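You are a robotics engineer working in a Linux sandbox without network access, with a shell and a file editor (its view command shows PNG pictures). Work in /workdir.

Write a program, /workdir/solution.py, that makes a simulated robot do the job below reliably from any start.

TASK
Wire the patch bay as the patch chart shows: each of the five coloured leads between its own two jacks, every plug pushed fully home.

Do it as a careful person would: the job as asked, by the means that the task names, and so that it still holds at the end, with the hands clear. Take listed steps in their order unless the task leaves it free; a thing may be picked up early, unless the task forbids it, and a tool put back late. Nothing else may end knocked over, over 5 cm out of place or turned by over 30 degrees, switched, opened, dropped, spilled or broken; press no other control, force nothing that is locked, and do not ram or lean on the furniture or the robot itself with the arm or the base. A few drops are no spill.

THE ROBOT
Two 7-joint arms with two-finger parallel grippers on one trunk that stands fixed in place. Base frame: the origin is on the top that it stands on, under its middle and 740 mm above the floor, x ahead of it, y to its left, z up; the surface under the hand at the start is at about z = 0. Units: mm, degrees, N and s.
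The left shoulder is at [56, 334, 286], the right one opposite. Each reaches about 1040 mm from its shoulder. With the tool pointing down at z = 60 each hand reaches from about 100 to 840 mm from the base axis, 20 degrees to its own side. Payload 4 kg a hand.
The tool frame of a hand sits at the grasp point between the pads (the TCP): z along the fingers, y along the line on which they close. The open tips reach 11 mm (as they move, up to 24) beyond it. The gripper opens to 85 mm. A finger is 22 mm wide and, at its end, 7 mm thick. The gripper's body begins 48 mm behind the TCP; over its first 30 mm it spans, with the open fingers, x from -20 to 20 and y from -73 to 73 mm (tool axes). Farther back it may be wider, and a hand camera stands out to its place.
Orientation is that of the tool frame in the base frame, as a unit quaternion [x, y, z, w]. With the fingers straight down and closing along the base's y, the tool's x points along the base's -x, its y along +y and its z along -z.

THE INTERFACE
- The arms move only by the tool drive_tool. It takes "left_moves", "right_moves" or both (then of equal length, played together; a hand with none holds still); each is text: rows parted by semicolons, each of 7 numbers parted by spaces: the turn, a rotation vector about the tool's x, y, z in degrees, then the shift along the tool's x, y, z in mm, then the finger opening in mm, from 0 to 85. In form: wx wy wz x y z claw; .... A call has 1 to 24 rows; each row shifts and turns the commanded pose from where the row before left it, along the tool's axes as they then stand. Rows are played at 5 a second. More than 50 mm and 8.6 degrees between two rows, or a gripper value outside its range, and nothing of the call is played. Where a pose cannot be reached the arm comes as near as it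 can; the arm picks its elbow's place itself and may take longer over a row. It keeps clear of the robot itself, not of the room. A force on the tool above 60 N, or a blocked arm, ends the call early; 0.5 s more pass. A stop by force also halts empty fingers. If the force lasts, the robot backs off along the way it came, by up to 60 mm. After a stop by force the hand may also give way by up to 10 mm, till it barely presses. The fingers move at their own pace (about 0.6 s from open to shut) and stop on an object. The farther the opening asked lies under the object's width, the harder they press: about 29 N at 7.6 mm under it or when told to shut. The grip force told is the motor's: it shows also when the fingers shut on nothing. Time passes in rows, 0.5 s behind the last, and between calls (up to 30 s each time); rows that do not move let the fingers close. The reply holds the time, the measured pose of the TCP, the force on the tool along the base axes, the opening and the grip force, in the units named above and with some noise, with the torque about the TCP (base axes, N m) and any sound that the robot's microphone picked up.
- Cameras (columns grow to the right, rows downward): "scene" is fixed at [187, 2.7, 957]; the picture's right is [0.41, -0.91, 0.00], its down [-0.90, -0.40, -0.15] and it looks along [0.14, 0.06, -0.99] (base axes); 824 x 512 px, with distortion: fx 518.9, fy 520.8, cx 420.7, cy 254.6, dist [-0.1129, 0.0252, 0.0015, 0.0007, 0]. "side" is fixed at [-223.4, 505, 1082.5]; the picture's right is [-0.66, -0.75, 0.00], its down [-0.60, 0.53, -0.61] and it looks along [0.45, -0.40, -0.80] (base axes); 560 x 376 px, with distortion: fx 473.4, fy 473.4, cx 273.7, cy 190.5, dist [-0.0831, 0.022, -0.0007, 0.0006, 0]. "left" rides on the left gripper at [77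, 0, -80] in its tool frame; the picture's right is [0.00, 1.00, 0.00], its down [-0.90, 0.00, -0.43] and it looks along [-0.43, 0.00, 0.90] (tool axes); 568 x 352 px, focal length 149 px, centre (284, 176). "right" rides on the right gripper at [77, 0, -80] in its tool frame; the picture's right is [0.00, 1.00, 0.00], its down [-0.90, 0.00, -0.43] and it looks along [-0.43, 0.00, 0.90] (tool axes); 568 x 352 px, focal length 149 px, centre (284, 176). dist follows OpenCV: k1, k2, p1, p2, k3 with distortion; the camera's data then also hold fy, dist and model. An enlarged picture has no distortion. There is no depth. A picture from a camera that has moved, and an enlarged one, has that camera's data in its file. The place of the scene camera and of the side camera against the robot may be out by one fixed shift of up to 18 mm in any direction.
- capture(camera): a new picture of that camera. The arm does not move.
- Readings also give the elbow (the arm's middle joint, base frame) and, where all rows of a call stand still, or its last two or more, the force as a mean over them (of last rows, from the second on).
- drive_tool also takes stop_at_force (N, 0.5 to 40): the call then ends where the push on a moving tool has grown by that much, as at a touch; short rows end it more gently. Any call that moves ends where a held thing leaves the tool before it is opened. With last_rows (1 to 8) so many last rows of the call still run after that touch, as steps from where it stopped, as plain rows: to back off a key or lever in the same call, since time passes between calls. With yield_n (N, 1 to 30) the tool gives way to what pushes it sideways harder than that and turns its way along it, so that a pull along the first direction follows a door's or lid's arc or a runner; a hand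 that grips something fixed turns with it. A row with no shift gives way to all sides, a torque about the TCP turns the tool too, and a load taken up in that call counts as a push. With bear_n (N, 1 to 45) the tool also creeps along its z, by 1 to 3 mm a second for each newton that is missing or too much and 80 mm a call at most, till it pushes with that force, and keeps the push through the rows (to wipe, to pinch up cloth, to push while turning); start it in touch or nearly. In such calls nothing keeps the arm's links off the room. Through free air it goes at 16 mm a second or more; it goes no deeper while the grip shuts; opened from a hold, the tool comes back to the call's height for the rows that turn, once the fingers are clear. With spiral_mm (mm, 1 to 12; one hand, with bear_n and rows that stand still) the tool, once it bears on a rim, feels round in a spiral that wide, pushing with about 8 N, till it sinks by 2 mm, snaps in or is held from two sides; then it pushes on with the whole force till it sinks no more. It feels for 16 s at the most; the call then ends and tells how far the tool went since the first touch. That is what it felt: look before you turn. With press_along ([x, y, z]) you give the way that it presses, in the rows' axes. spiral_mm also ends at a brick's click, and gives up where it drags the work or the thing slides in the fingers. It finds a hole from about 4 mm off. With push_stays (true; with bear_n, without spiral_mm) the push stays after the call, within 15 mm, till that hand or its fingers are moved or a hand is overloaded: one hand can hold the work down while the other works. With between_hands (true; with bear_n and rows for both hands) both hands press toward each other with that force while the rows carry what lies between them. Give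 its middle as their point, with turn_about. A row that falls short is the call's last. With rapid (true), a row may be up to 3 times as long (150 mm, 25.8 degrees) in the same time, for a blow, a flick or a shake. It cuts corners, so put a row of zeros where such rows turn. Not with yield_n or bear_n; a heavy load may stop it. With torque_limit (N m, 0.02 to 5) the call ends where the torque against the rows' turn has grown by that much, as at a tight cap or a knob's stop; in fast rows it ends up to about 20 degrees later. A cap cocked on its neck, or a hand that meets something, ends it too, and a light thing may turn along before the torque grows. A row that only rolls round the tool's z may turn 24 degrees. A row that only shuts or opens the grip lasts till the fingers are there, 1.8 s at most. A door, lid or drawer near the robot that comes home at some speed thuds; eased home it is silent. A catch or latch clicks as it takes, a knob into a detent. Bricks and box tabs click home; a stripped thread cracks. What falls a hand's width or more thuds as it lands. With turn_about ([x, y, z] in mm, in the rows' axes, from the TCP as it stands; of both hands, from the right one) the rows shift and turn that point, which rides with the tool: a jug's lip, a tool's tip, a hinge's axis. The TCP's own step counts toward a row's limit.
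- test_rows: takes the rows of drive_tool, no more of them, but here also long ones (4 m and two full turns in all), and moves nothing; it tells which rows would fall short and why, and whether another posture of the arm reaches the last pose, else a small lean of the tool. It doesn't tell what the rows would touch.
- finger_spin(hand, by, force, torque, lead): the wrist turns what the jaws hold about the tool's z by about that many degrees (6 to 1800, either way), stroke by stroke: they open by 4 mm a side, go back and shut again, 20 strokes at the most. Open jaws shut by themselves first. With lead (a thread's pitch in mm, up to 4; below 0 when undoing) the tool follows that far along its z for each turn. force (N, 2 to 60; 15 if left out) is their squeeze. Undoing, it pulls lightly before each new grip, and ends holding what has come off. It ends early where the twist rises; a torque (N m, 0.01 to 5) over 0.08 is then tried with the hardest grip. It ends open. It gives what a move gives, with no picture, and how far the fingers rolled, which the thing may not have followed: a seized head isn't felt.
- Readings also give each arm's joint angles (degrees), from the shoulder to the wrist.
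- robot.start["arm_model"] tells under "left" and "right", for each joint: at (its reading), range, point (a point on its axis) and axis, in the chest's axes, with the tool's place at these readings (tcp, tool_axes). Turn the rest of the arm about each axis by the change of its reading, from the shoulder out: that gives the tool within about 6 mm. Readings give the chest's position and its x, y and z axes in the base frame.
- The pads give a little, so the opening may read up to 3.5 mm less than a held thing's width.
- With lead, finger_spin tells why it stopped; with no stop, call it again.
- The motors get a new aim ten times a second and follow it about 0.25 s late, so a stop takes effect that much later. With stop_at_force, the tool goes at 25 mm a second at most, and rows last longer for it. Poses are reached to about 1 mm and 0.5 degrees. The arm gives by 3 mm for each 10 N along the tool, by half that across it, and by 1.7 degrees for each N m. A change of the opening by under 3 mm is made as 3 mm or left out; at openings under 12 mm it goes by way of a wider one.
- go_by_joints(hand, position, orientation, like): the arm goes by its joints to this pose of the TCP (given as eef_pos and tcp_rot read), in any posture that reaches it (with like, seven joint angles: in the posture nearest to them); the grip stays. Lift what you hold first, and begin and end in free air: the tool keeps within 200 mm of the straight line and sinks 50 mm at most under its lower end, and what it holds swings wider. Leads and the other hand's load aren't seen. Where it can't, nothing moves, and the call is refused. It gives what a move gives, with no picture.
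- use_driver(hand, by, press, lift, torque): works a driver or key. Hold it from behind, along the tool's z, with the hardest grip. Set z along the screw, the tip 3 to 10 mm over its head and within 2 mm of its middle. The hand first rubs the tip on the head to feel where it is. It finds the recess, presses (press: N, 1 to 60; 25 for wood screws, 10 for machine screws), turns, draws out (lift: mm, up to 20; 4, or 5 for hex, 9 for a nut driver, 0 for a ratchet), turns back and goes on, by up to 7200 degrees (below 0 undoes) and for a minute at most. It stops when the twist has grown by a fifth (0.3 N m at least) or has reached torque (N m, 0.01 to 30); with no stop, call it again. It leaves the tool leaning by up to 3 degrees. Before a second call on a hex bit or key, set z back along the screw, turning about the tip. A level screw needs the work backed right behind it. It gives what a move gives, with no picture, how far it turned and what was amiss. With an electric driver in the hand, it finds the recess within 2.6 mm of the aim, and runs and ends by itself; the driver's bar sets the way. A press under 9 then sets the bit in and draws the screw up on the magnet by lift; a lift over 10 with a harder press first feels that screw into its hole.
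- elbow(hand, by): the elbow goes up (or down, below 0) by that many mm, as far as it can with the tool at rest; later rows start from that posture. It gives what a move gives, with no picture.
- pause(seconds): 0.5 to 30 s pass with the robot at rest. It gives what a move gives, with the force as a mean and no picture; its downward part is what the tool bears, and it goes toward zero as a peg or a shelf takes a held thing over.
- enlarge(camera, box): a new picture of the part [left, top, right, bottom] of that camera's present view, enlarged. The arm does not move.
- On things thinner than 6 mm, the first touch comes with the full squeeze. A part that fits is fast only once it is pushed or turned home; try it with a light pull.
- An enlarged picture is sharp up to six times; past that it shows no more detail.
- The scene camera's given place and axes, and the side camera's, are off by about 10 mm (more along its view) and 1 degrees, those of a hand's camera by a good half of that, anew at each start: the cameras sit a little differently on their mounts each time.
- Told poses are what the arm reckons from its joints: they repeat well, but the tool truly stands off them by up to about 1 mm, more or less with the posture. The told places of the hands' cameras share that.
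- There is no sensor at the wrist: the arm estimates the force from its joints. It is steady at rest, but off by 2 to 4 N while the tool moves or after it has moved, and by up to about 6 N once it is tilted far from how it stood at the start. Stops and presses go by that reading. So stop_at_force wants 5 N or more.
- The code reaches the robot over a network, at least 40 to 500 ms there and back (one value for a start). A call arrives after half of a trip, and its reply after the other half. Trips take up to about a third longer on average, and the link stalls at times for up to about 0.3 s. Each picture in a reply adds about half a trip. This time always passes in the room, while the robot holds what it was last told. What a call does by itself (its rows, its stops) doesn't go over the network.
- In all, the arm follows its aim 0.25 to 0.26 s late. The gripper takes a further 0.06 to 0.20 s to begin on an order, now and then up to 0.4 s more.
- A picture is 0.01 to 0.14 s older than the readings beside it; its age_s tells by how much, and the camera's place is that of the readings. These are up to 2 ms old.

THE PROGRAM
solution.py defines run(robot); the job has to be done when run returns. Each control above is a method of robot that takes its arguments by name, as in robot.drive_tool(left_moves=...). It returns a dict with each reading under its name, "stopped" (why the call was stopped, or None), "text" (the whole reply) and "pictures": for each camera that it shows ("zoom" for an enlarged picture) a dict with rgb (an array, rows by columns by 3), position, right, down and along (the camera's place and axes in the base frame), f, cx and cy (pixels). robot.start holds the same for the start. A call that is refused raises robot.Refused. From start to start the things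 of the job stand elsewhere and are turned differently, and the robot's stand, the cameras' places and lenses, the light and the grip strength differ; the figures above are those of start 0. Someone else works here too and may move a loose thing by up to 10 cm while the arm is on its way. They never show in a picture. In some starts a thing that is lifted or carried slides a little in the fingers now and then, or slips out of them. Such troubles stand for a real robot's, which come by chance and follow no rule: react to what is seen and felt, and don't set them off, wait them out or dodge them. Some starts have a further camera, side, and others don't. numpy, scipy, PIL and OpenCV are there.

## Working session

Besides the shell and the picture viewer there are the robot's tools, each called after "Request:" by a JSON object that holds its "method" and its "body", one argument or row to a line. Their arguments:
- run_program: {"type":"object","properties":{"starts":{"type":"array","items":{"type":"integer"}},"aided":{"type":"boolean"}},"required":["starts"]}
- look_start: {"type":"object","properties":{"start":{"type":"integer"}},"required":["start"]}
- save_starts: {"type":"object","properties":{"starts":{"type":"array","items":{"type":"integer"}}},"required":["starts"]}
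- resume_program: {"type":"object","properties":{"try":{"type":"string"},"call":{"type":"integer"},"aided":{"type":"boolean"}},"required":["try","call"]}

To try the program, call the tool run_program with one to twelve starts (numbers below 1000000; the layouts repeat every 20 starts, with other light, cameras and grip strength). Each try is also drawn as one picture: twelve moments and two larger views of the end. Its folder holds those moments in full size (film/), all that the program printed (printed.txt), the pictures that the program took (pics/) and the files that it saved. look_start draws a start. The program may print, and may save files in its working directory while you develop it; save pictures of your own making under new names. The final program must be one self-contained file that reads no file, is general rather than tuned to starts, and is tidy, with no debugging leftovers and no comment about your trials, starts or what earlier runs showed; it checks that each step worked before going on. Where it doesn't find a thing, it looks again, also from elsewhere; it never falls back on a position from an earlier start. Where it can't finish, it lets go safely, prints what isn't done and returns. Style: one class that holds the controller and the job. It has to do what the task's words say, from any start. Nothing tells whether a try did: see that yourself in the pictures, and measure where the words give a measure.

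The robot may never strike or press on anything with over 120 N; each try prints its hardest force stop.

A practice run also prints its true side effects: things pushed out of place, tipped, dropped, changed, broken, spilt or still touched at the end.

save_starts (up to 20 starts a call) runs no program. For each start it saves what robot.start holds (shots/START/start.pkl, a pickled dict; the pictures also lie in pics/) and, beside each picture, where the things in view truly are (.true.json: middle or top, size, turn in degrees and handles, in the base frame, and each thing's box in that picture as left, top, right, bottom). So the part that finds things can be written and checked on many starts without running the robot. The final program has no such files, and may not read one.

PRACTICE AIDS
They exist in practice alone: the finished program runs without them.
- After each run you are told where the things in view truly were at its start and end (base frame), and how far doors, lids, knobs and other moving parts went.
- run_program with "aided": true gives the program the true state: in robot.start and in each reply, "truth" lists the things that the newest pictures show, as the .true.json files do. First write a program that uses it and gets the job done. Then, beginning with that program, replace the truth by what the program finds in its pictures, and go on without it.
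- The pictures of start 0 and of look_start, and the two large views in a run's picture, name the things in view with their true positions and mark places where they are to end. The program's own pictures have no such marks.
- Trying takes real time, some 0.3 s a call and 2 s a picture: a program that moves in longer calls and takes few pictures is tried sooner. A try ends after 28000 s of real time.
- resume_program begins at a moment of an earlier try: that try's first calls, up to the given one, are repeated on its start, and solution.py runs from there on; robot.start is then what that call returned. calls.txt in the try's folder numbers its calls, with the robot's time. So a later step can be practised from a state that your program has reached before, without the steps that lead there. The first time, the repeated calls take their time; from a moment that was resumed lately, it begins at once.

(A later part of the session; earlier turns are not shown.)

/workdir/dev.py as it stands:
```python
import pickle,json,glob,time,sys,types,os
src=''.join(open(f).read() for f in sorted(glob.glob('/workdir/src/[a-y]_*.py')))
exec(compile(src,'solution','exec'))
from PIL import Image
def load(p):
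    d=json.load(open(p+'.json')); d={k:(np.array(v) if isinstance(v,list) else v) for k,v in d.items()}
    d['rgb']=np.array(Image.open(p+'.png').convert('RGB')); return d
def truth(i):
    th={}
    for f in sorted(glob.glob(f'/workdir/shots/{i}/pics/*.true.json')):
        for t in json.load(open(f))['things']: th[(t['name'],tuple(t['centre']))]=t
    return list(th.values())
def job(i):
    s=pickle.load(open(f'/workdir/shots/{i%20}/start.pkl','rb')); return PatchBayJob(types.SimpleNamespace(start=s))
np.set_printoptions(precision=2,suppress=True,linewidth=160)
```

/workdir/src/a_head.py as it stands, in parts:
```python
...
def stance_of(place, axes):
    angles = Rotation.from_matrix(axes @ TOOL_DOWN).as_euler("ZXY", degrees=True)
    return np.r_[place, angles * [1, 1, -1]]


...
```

```bash
cd /workdir && cut -c1-260 runs/010_start3/printed.txt | head -90; echo; cut -c1-260 runs/010_start0/printed.txt | head -12
```

```text
[9 t23 r19] calib right True [2.08, 2.42, -5.62, 0.84, 0.13, -0.47] [237.9  42.4 -82.7]
[16 t34 r31] survey right [224.  -38.7] True g[51,169,7,-18,0] g[38,131,7,-19,0] b[261,-125,8,-108,7] b[223,-114,7,-107,0] w[-4,-24,74,-8,52] y[218,-9,7,-100,0] y[179,-3,7,-99,0]
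[22 t47 r40] survey right [-224.1  -41.5] True g[52,168,7,-18,0] g[40,130,7,-19,0] b[263,-125,8,-108,7] b[225,-115,7,-107,0] w[-216,-2,7,-90,0] w[-176,-3,8,-90,-7] r[-289,53,7,-91,0] r[-249,52,7,-91,0] y[220,-10,7,-100,0] y[181,-4,7,-99,0]
[22 t47 r40] PLACE green
[33 t87 r72] calib left True [10.98, 6.95, 4.37, -0.01, -0.26, -0.2] [239.6  43.  -82.6]
[33 t87 r74]  take left jack 3 cost 2.2 hold [-3.2 22.8 45. ] roll 0.0 head -101>-98  
[43 t106 r84]   got [-2.5 22.1 45. ] 14.0 
[46 t111 r91]   hold [-5.9 27.4 47. ] 0.8775291 centre [ 1.4  0.  34.2] true centre [ 6.6  0.9 30.3] tilt 13 slant -46 F [0.0, 0.0, 1.4]
[47 t111 r92]   lined up [238.8  42.6 -83. ] (0.7216691374778748, 0.8730646967887878, array([-0.1,  0.4,  0. ]))
[56 t123 r103]   enter MISSED [-1.1, -2.4, 1.1]
[58 t125 r106]   hold [-7.  28.4 42.6] 0.932186 centre [-0.2  0.  35.8] true centre [ 5.9  0.3 30. ] tilt 15 slant -45 F [-1.0, -1.8, 1.5]
[59 t125 r107]   lined up [238.8  42.7 -82.9] (0.7988483905792236, 0.8782451152801514, array([-0. ,  0.4,  0. ]))
[74 t145 r126]   enter MISSED [-0.4, -1.4, 2.2]
[76 t147 r130]   hold [-5.2 26.3 69.1] 1.0116317 centre [ 4.1  0.  29.8] true centre [ 5.8 -0.5 30. ] tilt 16 slant -45 F [-1.2, -1.9, 2.5]
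[77 t147 r131]   lined up [238.6  42.7 -82.8] (0.7982292175292969, 0.8796641826629639, array([-0.1,  0.3,  0. ]))
[95 t171 r154]   enter MISSED [-0.5, -1.6, 1.2]
[96 t173 r156]   LAY DOWN
[105 t189 r172] survey left [28.8 20.8] True g[83,169,7,-27,0] g[69,117,7,-29,0] b[262,-128,8,-108,7] b[223,-117,7,-107,0] w[-176,-2,8,-87,7] w[-216,-1,7,-91,0] r[-289,54,7,-91,0] r[-249,53,7,-91,0] y[219,-13,7,-100,0] y[181,-6,7,-99,0]
[105 t189 r172] PLACE green
[105 t189 r173]  take left jack 3 cost 1.2 hold [-3.2 22.8 45. ] roll 0.0 head -109>-113  
[113 t204 r182]   got [-2.5 22.1 45. ] 13.5 
[116 t208 r189]   hold [-5.3 26.4 40.8] 1.0734227 centre [ 1.2  0.  34. ] true centre [ 5.6  0.3 30.1] tilt 11 slant -45 F [-1.2, -2.6, 2.7]
[117 t208 r190]   lined up [238.7  42.6 -82.9] (0.7083190083503723, 0.8662211298942566, array([-0.2,  0.3,  0. ]))
[126 t221 r206]   enter MISSED [-0.8, -1.1, 1.2]
[128 t223 r209]   hold [-6.1 26.6 43.6] 1.0793691 centre [ 0.8  0.  33.8] true centre [ 5.2  0.1 30.5] tilt 11 slant -45 F [-0.6, -1.3, 2.8]
[129 t223 r210]   lined up [238.5  42.9 -82.8] (0.7679397463798523, 0.8708797097206116, array([0. , 0.3, 0. ]))
[144 t243 r234]   enter MISSED [-0.7, -2.4, 2.4]
[146 t245 r238]   hold [-5.5 25.7 41.3] 1.0799655 centre [ 1.1  0.  33.2] true centre [ 5.   0.6 30. ] tilt 11 slant -45 F [0.6, -1.1, 2.9]
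[147 t245 r239]   lined up [238.5  42.8 -82.8] (0.7857613563537598, 0.8691628575325012, array([-0. ,  0.2,  0. ]))
[164 t269 r273]   enter [-8.  0.] [-0.5, -2.5, 4.6]
[167 t272 r278]   push False [ 0.  22.7 11.8] [0.5, -1.1, 7.8]
[168 t274 r283]   LAY DOWN
[177 t290 r313] survey left [27.  17.9] True g[-45,152,7,-39,0] g[-43,124,7,-13,0] b[262,-128,8,-108,7] b[224,-117,7,-107,0] w[-174,-2,12,-88,8] w[-216,-1,7,-91,0] r[-289,54,7,-91,0] r[-249,53,7,-91,0] y[219,-12,7,-100,0] y[181,-5,7,-99,0]
[177 t290 r313] PLACE green
[177 t290 r315]  take left jack 3 cost 2.1 hold [-3.2 22.8 45. ] roll 0.0 head -122>-128  
[185 t307 r328]   got [-2.5 22.1 45. ] 13.5 
[188 t312 r339]   hold [-4.1 22.3 48.2] 1.0871725 centre [ 3.4  0.  28.9] true centre [ 5.   0.2 29.2] tilt 6 slant -45 F [-0.8, -1.1, 2.3]
[189 t312 r341]   lined up [238.5  43.  -82.8] (0.709129810333252, 0.8606552481651306, array([-0.1,  0.3,  0. ]))
[197 t323 r360]   enter [-3. -0.] [-2.0, -0.5, 1.9]
[200 t327 r366]   push False [ 0.  19.6 12.5] [-1.6, -1.8, 8.4]
[202 t329 r370]   hold [-1.9 21.4 55.8] 1.0861655 centre [ 6.3  0.  27. ] true centre [ 5.3 -0.  28.7] tilt 6 slant -45 F [-0.6, -2.5, 0.4]
[203 t329 r372]   lined up [238.5  43.  -82.8] (0.7856919169425964, 0.8634507060050964, array([0. , 0.2, 0. ]))
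[217 t348 r399]   enter [-5.5 -0. ] [-2.9, -3.8, 4.8]
[220 t352 r404]   push False [ 0.  20.8 12.6] [-2.4, -3.5, 8.4]
[222 t354 r408]   hold [-4.  21.4 49.5] 1.0521473 centre [ 3.6  0.  27.9] true centre [ 5.8 -0.2 27.5] tilt 9 slant -45 F [-1.1, -2.6, 2.0]
[223 t354 r409]   lined up [238.5  42.9 -82.7] (0.7835967540740967, 0.8703226447105408, array([0. , 0.2, 0. ]))
[240 t377 r447]   enter [-8. -0.] [-4.0, -2.9, 6.4]
[243 t381 r452]   push False [ 0.  21.3 14. ] [-2.0, 0.9, 9.9]
[244 t383 r456]   LAY DOWN
[253 t400 r476] survey left [26.  17.2] True g[122,121,8,-57,-6] g[87,96,7,-37,0] b[262,-128,8,-108,7] b[224,-117,7,-107,0] w[-216,-2,7,-90,0] w[-176,-3,7,-87,0] r[-289,54,7,-91,0] r[-249,53,7,-91,0] y[177,2,15,-120,32] y[220,-12,7,-100,0]
[253 t400 r476] PLACE green
[253 t400 r477]  take left jack 3 cost 1.6 hold [-0.8 22.1 55. ] roll 0.0 head -139>-143  
[261 t413 r485]   got [-1.2 22.4 55. ] 14.0 
[264 t419 r494]   hold [-3.9 28.1 63.8] 1.0243502 centre [ 5.1  0.  32.5] true centre [ 6.9  0.3 30.2] tilt 15 slant -55 F [-2.0, -1.2, 2.6]
[265 t419 r496]   lined up [238.5  43.  -82.7] (0.5850904583930969, 0.8283661603927612, array([-0.1,  0.1,  0. ]))
[274 t432 r513]   enter MISSED [-0.4, -2.8, 1.5]
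[276 t434 r518]   hold [-3.3 26.7 71.3] 1.0490663 centre [ 6.2  0.  29.9] true centre [ 7.   0.4 30.1] tilt 15 slant -55 F [-1.4, -1.6, 1.9]
[277 t434 r519]   lined up [238.5  42.9 -82.7] (0.6197229623794556, 0.8252187371253967, array([-0. ,  0.1,  0. ]))
[292 t454 r545]   enter MISSED [-0.6, -2.7, 4.4]
[294 t456 r549]   hold [-2.9 26.3 66.8] 1.0598238 centre [ 6.2  0.  30.3] true centre [ 7.  -0.4 30.5] tilt 15 slant -55 F [-1.6, -1.1, 2.6]
[295 t456 r550]   lined up [238.4  43.  -82.7] (0.6041311621665955, 0.8297227621078491, array([-0. ,  0.1,  0. ]))
[313 t480 r580]   enter MISSED [0.0, -1.4, 2.2]
[314 t482 r583]   LAY DOWN
[325 t502 r610] survey left [25.2 14.2] True g[-23,135,7,-166,0] g[71,109,7,-54,0] b[224,-115,9,-112,8] b[263,-126,8,-111,7] w[-216,-2,7,-90,0] w[-176,-2,7,-87,0] r[-289,54,7,-91,0] r[-249,53,7,-91,0] y[180,-4,8,-103,6] y[218,-11,10,-102,4]
[325 t502 r610] PLACE green
[325 t502 r611]  take left jack 3 cost 2.0 hold [-1.7 22.7 55. ] roll 0.0 head -137>-143  
[333 t516 r622]   got [-1.7 22.7 55. ] 14.0 
[336 t522 r631]   hold [-3.6 25.6 46.3] 1.0306343 centre [ 3.7  0.  32.5] true centre [ 7.2  0.  29.1] tilt 1 slant -55 F [-1.1, -2.7, 3.3]
[337 t522 r632]   lined up [238.7  43.3 -82.6] (0.6185096502304077, 0.8262578248977661, array([-0.1,  0. ,  0. ]))
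[339 t527 r637]   enter [0. 0.] [-1.7, -1.7, 3.1]
[341 t530 r641]   push True [ 1.   0.2 21.2] [-1.6, -4.9, 11.3]
[348 t541 r656] survey left [-15.  111.3] True g[-42,78,32,30,-17] b[223,-116,9,-112,8] b[262,-127,8,-111,7] w[-216,-3,7,-93,0] w[-175,-3,9,-97,-11] r[-249,53,7,-92,0] r[-287,54,9,-98,-8] y[179,-5,8,-103,6] y[217,-12,10,-102,4]
[348 t541 r656] PLACE green
[348 t541 r659] PLACE green
[353 t554 r671] survey left [0.4 0.6] True g[-41,78,32,35,-47] b[223,-115,9,-112,8] b[262,-126,8,-111,7] w[-216,-2,7,-90,0] w[-177,-3,7,-90,0] r[-249,53,7,-90,0] r[-289,54,7,-89,0] y[217,-10,11,-103,2] y[177,-2,15,-108,22]
[353 t554 r672]  take left jack 8 cost 2.7 hold [-2.5 22.1 45. ] roll -60.0 head 4>37  
[358 t566 r684]   TAKE FAILED None 23.7 [array([313.2,  94.8,  30.3, 302.9, -34.7])]
[358 t566 r684] PLACE green
[358 t566 r686] PLACE blue
[359 t577 r702]  take right jack 2 cost 3.7 hold [-2.5 22.1 45. ] roll 0.0 head 166>172 swing 
[369 t597 r725]   got [-2.5 22.1 45. ] 14.0 
[372 t603 r741]   hold [-2.  23.5 53.8] 0.747745 centre [ 6.1  0.  29.4] true centre [ 5.6 -0.1 30.5] tilt 14 slant -45 F [0.1, -3.2, 1.0]
[373 t603 r742]   lined up [235.9  42.4 -82.8] (0.5728331208229065, 0.8200423121452332, array([-0.2, -0. ,  0. ]))
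[382 t616 r776]   enter MISSED [-0.8, -3.4, 0.5]
[384 t618 r784]   hold [-5.7 27.7 51.2] 0.96257275 centre [ 2.1  0.  34. ] true centre [ 5.3 -0.2 28.9] tilt 20 slant -45 F [0.5, -2.4, 0.2]
[385 t618 r785]   lined up [235.7  43.  -82.7] (0.6126137375831604, 0.8094245195388794, array([-0.2, -0.1,  0. ]))
[399 t638 r836]   enter [-5.5 -0. ] [1.4, -3.7, 7.1]
[402 t643 r847]   push False [ 0.  14.   5.8] [0.0, -4.1, 3.6]
[404 t645 r855]   hold [-4.7 29.5 52. ] 0.44317064 centre [ 3.2  0.  35.7] true centre [ 6.6  0.1 22.1] tilt 45 slant -46 F [1.4, -3.9, -0.2]
[404 t645 r855]   LINE UP FAILED [235.7  43.  -82.7] (0.6126137375831604, 0.8094245195388794, array([-0.2, -0.1,  0. ]))

[14 t35 r28] calib right True [-2.51, -2.31, -2.65, -0.19, -0.32, 0.33] [301.9  33.8 -91.1]
[21 t44 r41] survey right [225.1 -41.8] True g[26,97,12,4,-7] g[30,133,19,33,-45] b[248,-18,7,-91,0] b[288,-19,7,-92,0] w[69,20,74,-24,58] w[34,20,76,-20,53] y[163,-128,13,-55,-9] y[132,-155,12,-55,-9]
[26 t55 r50] survey right [-224.3  -39.1] True g[27,100,12,4,-7] g[31,136,19,33,-45] b[-114,241,76,39,-31] b[249,-15,7,-91,0] w[-119,-122,7,-109,0] w[-82,-133,10,-109,5] r[-307,-27,7,-92,0] r[-267,-27,12,-89,10] y[164,-124,13,-55,-9] y[133,-151,12,-55,-9]
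[26 t55 r50] PLACE green
[26 t55 r52]  take right jack 3 cost 1.2 hold [-2.5 22.1 45. ] roll 0.0 head -58>-61  
[32 t69 r60]   TAKE FAILED None 23.6 [array([400.1,   8.2,   7. , 270.6,   0. ]), array([440.1,   8.2,   7. , 269.7,   0. ])]
[32 t69 r60] PLACE green
[50 t124 r103] calib left False 0 [302.1  36.  -92. ]
[50 t124 r105]  take left jack None cost 1.8 hold [-0.  17.5 90. ] roll 0.0 head -90>-120  [415.1 -91.8   7.  239.7   0. ]
Traceback (most recent call last):
  File "solution.py", line 1357, in run
    J.run()
```

View /workdir/runs/010_start3/film.png

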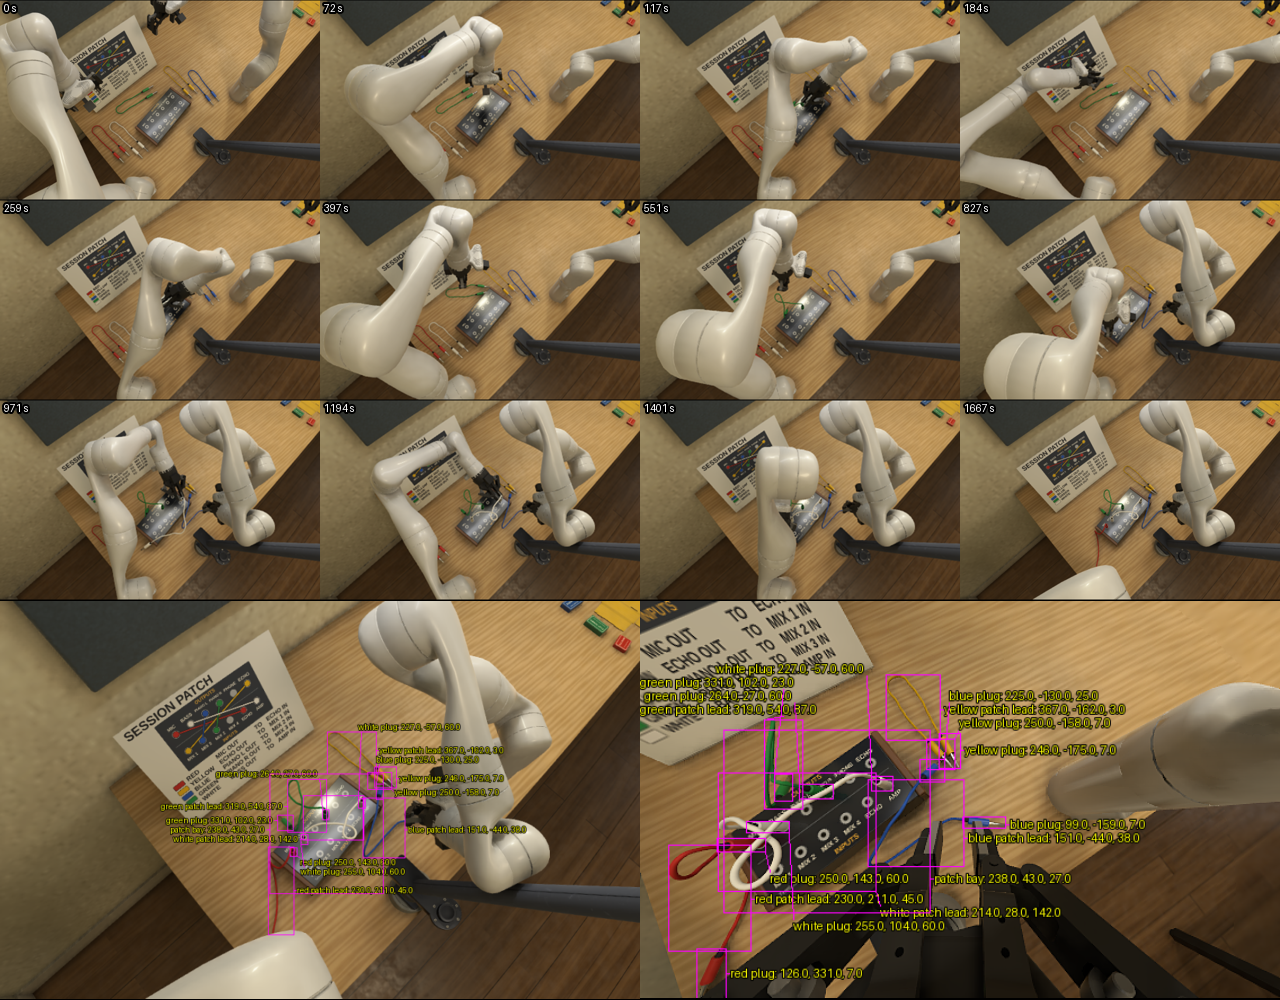

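```bash
cd /workdir && cat >> dev.py <<'E'
def runlog(name):
    d=glob.glob(f'/workdir/runs/{name}*')[0] if not os.path.isdir(f'/workdir/runs/{name}') else f'/workdir/runs/{name}'
    L=pickle.load(open(d+'/log.pkl','rb')); fs=sorted(glob.glob(d+'/pics/*_zoom.png'),key=lambda f:int(os.path.basename(f).split('_')[0]))
    for p in L['pics']: p['file']=fs[p['zoom']-1] if p['zoom']<=len(fs) else None
    return L
def rgb(p):
    if p['rgb'] is None: p['rgb']=np.array(Image.open(p['file']).convert('RGB'))
    return p
def montage(ims,cols,w=480,labels=None,out='/workdir/v/a.png'):
    h=int(w*352/568); T=[]
    for k,im in enumerate(ims):
        c=cv2.resize(np.ascontiguousarray(im[...,::-1]),(w,h),interpolation=cv2.INTER_AREA if w<568 else cv2.INTER_CUBIC)
        if labels: cv2.putText(c,str(labels[k]),(4,14),0,0.5,(0,255,255),1)
        T.append(c)
    while len(T)%cols: T.append(np.zeros_like(T[0]))
    cv2.imwrite(out,np.vstack([np.hstack(T[i:i+cols]) for i in range(0,len(T),cols)]))
def show(name,calls,cols=4,w=480):
    P=[p for p in runlog(name)['pics'] if p['call'] in calls and p['file']]
    montage([rgb(p)['rgb'] for p in P],cols,w,[p['call'] for p in P])
E
python - <<'E'
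from dev import *
L=runlog('010_start3'); print(len(L['pics']), sum(p['file'] is not None for p in L['pics']))
print([p['call'] for p in L['pics']][:60])
for p in L['pics']:
    if p['tag'] and p['call']<420:
        place,axes=p['tool']
        for t in p['truth']:
            if t['name']==p['tag'][1]+' plug' and np.linalg.norm(t['centre']-place)<60: print(p['call'],t,stance_of(place,axes))
show('010_start3',[37,38,39,40,46,47,76,116,188,264,336,346,348,356,358,372,373,384,404])
E
```

```text
196 196
[3, 5, 7, 9, 11, 14, 16, 20, 22, 25, 28, 31, 33, 38, 40, 46, 47, 58, 59, 76, 77, 103, 105, 108, 110, 116, 117, 128, 129, 146, 147, 175, 177, 180, 182, 188, 189, 202, 203, 222, 223, 251, 253, 256, 258, 264, 265, 276, 277, 294, 295, 323, 325, 328, 330, 336, 337, 346, 348, 351]
46 {'name': 'green plug', 'centre': [264.0, 24.0, 171.0], 'size': [14.0, 14.0, 76.0], 'yaw': -10.0, 'tilt': 13, 'foot_top_z': [133.0, 210.0]} [262.7    6.9  196.9  -97.48   0.01 -45.68]
58 {'name': 'green plug', 'centre': [265.0, 29.0, 171.0], 'size': [14.0, 14.0, 76.0], 'yaw': -10.0, 'tilt': 15, 'foot_top_z': [133.0, 210.0]} [262.9   12.1  196.4  -98.1    0.07 -44.92]
76 {'name': 'green plug', 'centre': [266.0, 32.0, 172.0], 'size': [14.0, 14.0, 76.0], 'yaw': -10.0, 'tilt': 16, 'foot_top_z': [133.0, 210.0]} [263.2   15.1  197.3  -97.64  -0.   -45.02]
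116 {'name': 'green plug', 'centre': [264.0, 25.0, 172.0], 'size': [14.0, 14.0, 76.0], 'yaw': -11.0, 'tilt': 11, 'foot_top_z': [133.0, 211.0]} [ 257.5     8.8   197.1  -112.34    0.39  -45.34]
128 {'name': 'green plug', 'centre': [266.0, 30.0, 172.0], 'size': [14.0, 14.0, 76.0], 'yaw': -12.0, 'tilt': 11, 'foot_top_z': [133.0, 211.0]} [ 259.     13.4   197.2  -112.99    0.05  -45.23]
146 {'name': 'green plug', 'centre': [267.0, 32.0, 172.0], 'size': [14.0, 14.0, 76.0], 'yaw': -12.0, 'tilt': 11, 'foot_top_z': [133.0, 211.0]} [ 260.7    15.5   196.8  -112.97   -0.15  -44.92]
188 {'name': 'green plug', 'centre': [266.0, 25.0, 174.0], 'size': [14.0, 14.0, 76.0], 'yaw': -7.0, 'tilt': 6, 'foot_top_z': [135.0, 213.0]} [ 255.9    11.3   198.2  -127.05    0.04  -44.92]
202 {'name': 'green plug', 'centre': [266.0, 29.0, 172.0], 'size': [14.0, 14.0, 76.0], 'yaw': -8.0, 'tilt': 6, 'foot_top_z': [133.0, 210.0]} [ 255.9    15.9   196.1  -127.49    0.02  -44.94]
222 {'name': 'green plug', 'centre': [268.0, 30.0, 172.0], 'size': [14.0, 14.0, 76.0], 'yaw': -9.0, 'tilt': 9, 'foot_top_z': [133.0, 211.0]} [ 258.5    18.    195.6  -127.76    0.02  -44.9 ]
264 {'name': 'green plug', 'centre': [267.0, 27.0, 172.0], 'size': [14.0, 14.0, 76.0], 'yaw': -36.0, 'tilt': 15, 'foot_top_z': [133.0, 211.0]} [ 250.5    14.3   195.   -143.07    0.03  -55.01]
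276 {'name': 'green plug', 'centre': [268.0, 30.0, 172.0], 'size': [14.0, 14.0, 76.0], 'yaw': -36.0, 'tilt': 15, 'foot_top_z': [133.0, 211.0]} [ 251.8    17.2   195.   -142.85   -0.14  -54.96]
294 {'name': 'green plug', 'centre': [271.0, 30.0, 172.0], 'size': [14.0, 14.0, 76.0], 'yaw': -36.0, 'tilt': 15, 'foot_top_z': [133.0, 211.0]} [ 254.     17.8   195.2  -142.92    0.23  -54.94]
336 {'name': 'green plug', 'centre': [266.0, 27.0, 172.0], 'size': [14.0, 14.0, 76.0], 'yaw': -48.0, 'tilt': 1, 'foot_top_z': [133.0, 210.0]} [ 250.3    15.    194.5  -142.76   -0.01  -55.19]
372 {'name': 'blue plug', 'centre': [261.0, 65.0, 170.0], 'size': [14.0, 14.0, 76.0], 'yaw': -100.0, 'tilt': 14, 'foot_top_z': [132.0, 209.0]} [243.6   67.5  195.5  172.29   0.03 -45.01]
384 {'name': 'blue plug', 'centre': [259.0, 64.0, 172.0], 'size': [14.0, 14.0, 76.0], 'yaw': -100.0, 'tilt': 20, 'foot_top_z': [133.0, 210.0]} [242.5   66.6  196.2  171.99   0.16 -45.02]
404 {'name': 'blue plug', 'centre': [264.0, 64.0, 176.0], 'size': [14.0, 14.0, 76.0], 'yaw': -102.0, 'tilt': 45, 'foot_top_z': [144.0, 208.0]} [252.7   65.4  196.   171.76  -0.28 -46.27]
```

View /workdir/v/a.png

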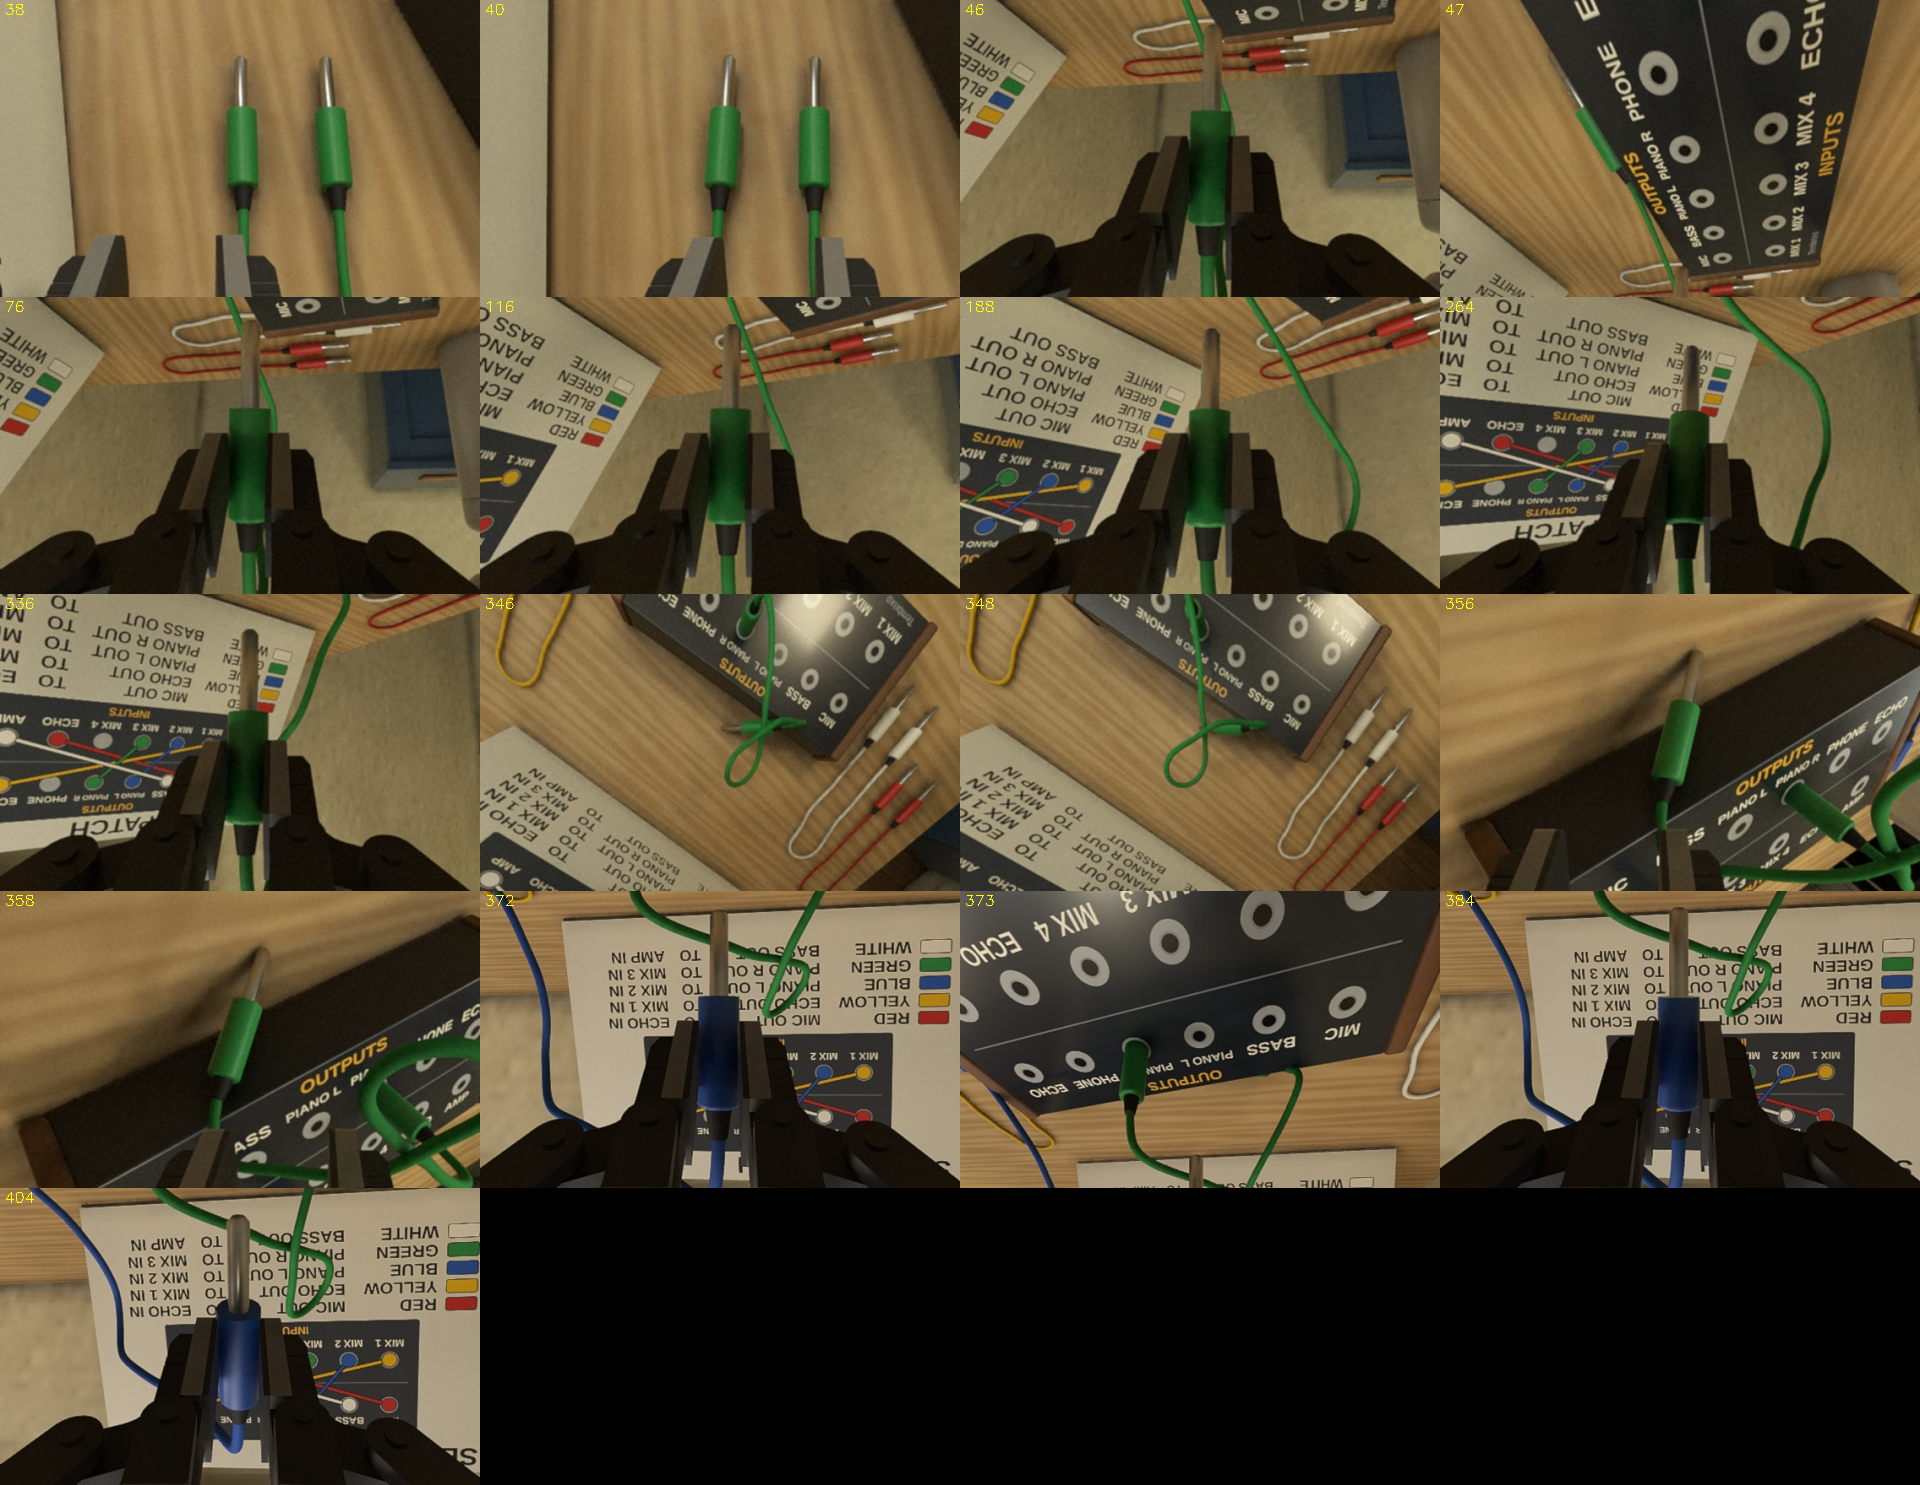

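```bash
cd /workdir && python - <<'E'
from dev import *
L=runlog('010_start3'); P={p['call']:p for p in L['pics']}
ims=[]
H=[p for p in L['pics'] if p['tag']]
for p in H:
    place,axes=p['tool']
    for t in p['truth']:
        if t['name']==p['tag'][1]+' plug' and np.linalg.norm(t['centre']-place)<60: print(p['call'],p['hand'][0],t['name'][0],t['tilt'],(t['centre']-place)@axes,p['tag'][2],end=' | ')
print()
for c in (38,46,188,336,372,404)+tuple(p['call'] for p in H[-14::4]):
    im=rgb(P[c])['rgb']; x=284 if c!=38 else 286
    crop=im[:, x-30:x+42] if c in(46,188,336,38) or c>404 else im[:,x-36:x+36]
    crop=(255*(crop/255.)**0.7).astype(np.uint8)
    ims.append(cv2.resize(crop,None,fx=2.6,fy=2.6,interpolation=cv2.INTER_CUBIC))
cv2.imwrite('v/a.png',np.hstack(ims)[...,::-1])
E
```

```text
46 l g 13 [ 6.57  0.94 30.35] [-2.51 22.09 45.  ] | 58 l g 15 [ 5.88  0.33 30.01] [-2.51 22.09 45.  ] | 76 l g 16 [ 5.79 -0.53 29.99] [-2.51 22.09 45.  ] | 116 l g 11 [ 5.58  0.32 30.06] [-2.51 22.09 45.  ] | 128 l g 11 [ 5.2   0.06 30.54] [-2.51 22.09 45.  ] | 146 l g 11 [ 5.02  0.58 30.02] [-2.51 22.09 45.  ] | 188 l g 6 [ 5.03  0.21 29.15] [-2.51 22.09 45.  ] | 202 l g 6 [ 5.32 -0.03 28.74] [-2.51 22.09 45.  ] | 222 l g 9 [ 5.82 -0.15 27.52] [-2.51 22.09 45.  ] | 264 l g 15 [ 6.9   0.25 30.25] [-1.23 22.41 55.  ] | 276 l g 15 [ 6.98  0.36 30.11] [-1.23 22.41 55.  ] | 294 l g 15 [ 6.98 -0.42 30.45] [-1.23 22.41 55.  ] | 336 l g 1 [ 7.19  0.05 29.07] [-1.68 22.7  55.  ] | 372 r b 14 [ 5.61 -0.13 30.46] [-2.51 22.09 45.  ] | 384 r b 20 [ 5.31 -0.21 28.92] [-2.51 22.09 45.  ] | 404 r b 45 [ 6.58  0.14 22.05] [-2.51 22.09 45.  ] | 468 l w 11 [ 6.1   0.1  31.58] [-2.51 22.09 45.  ] | 480 l w 11 [ 6.79 -0.08 31.74] [-2.51 22.09 45.  ] | 498 l w 11 [ 5.73  0.16 30.61] [-2.51 22.09 45.  ]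 | 545 l w 13 [ 4.46 -0.13 30.59] [-2.51 22.09 45.  ] | 557 l w 16 [ 4.97  0.04 30.13] [-2.51 22.09 45.  ] | 575 l w 19 [ 4.67 -0.66 28.92] [-2.51 22.09 45.  ] | 616 l w 3 [ 5.68 -0.59 28.87] [-0.82 22.09 55.  ] | 666 l w 4 [ 6.83 -0.56 29.37] [-0.82 22.09 55.  ] | 678 l w 2 [ 6.81 -0.22 29.34] [-0.82 22.09 55.  ] | 699 l r 1 [ 3.97  0.25 30.1 ] [-3.21 22.8  45.  ] | 707 l r 2 [ 3.71 -0.18 30.68] [-3.21 22.8  45.  ] | 
```

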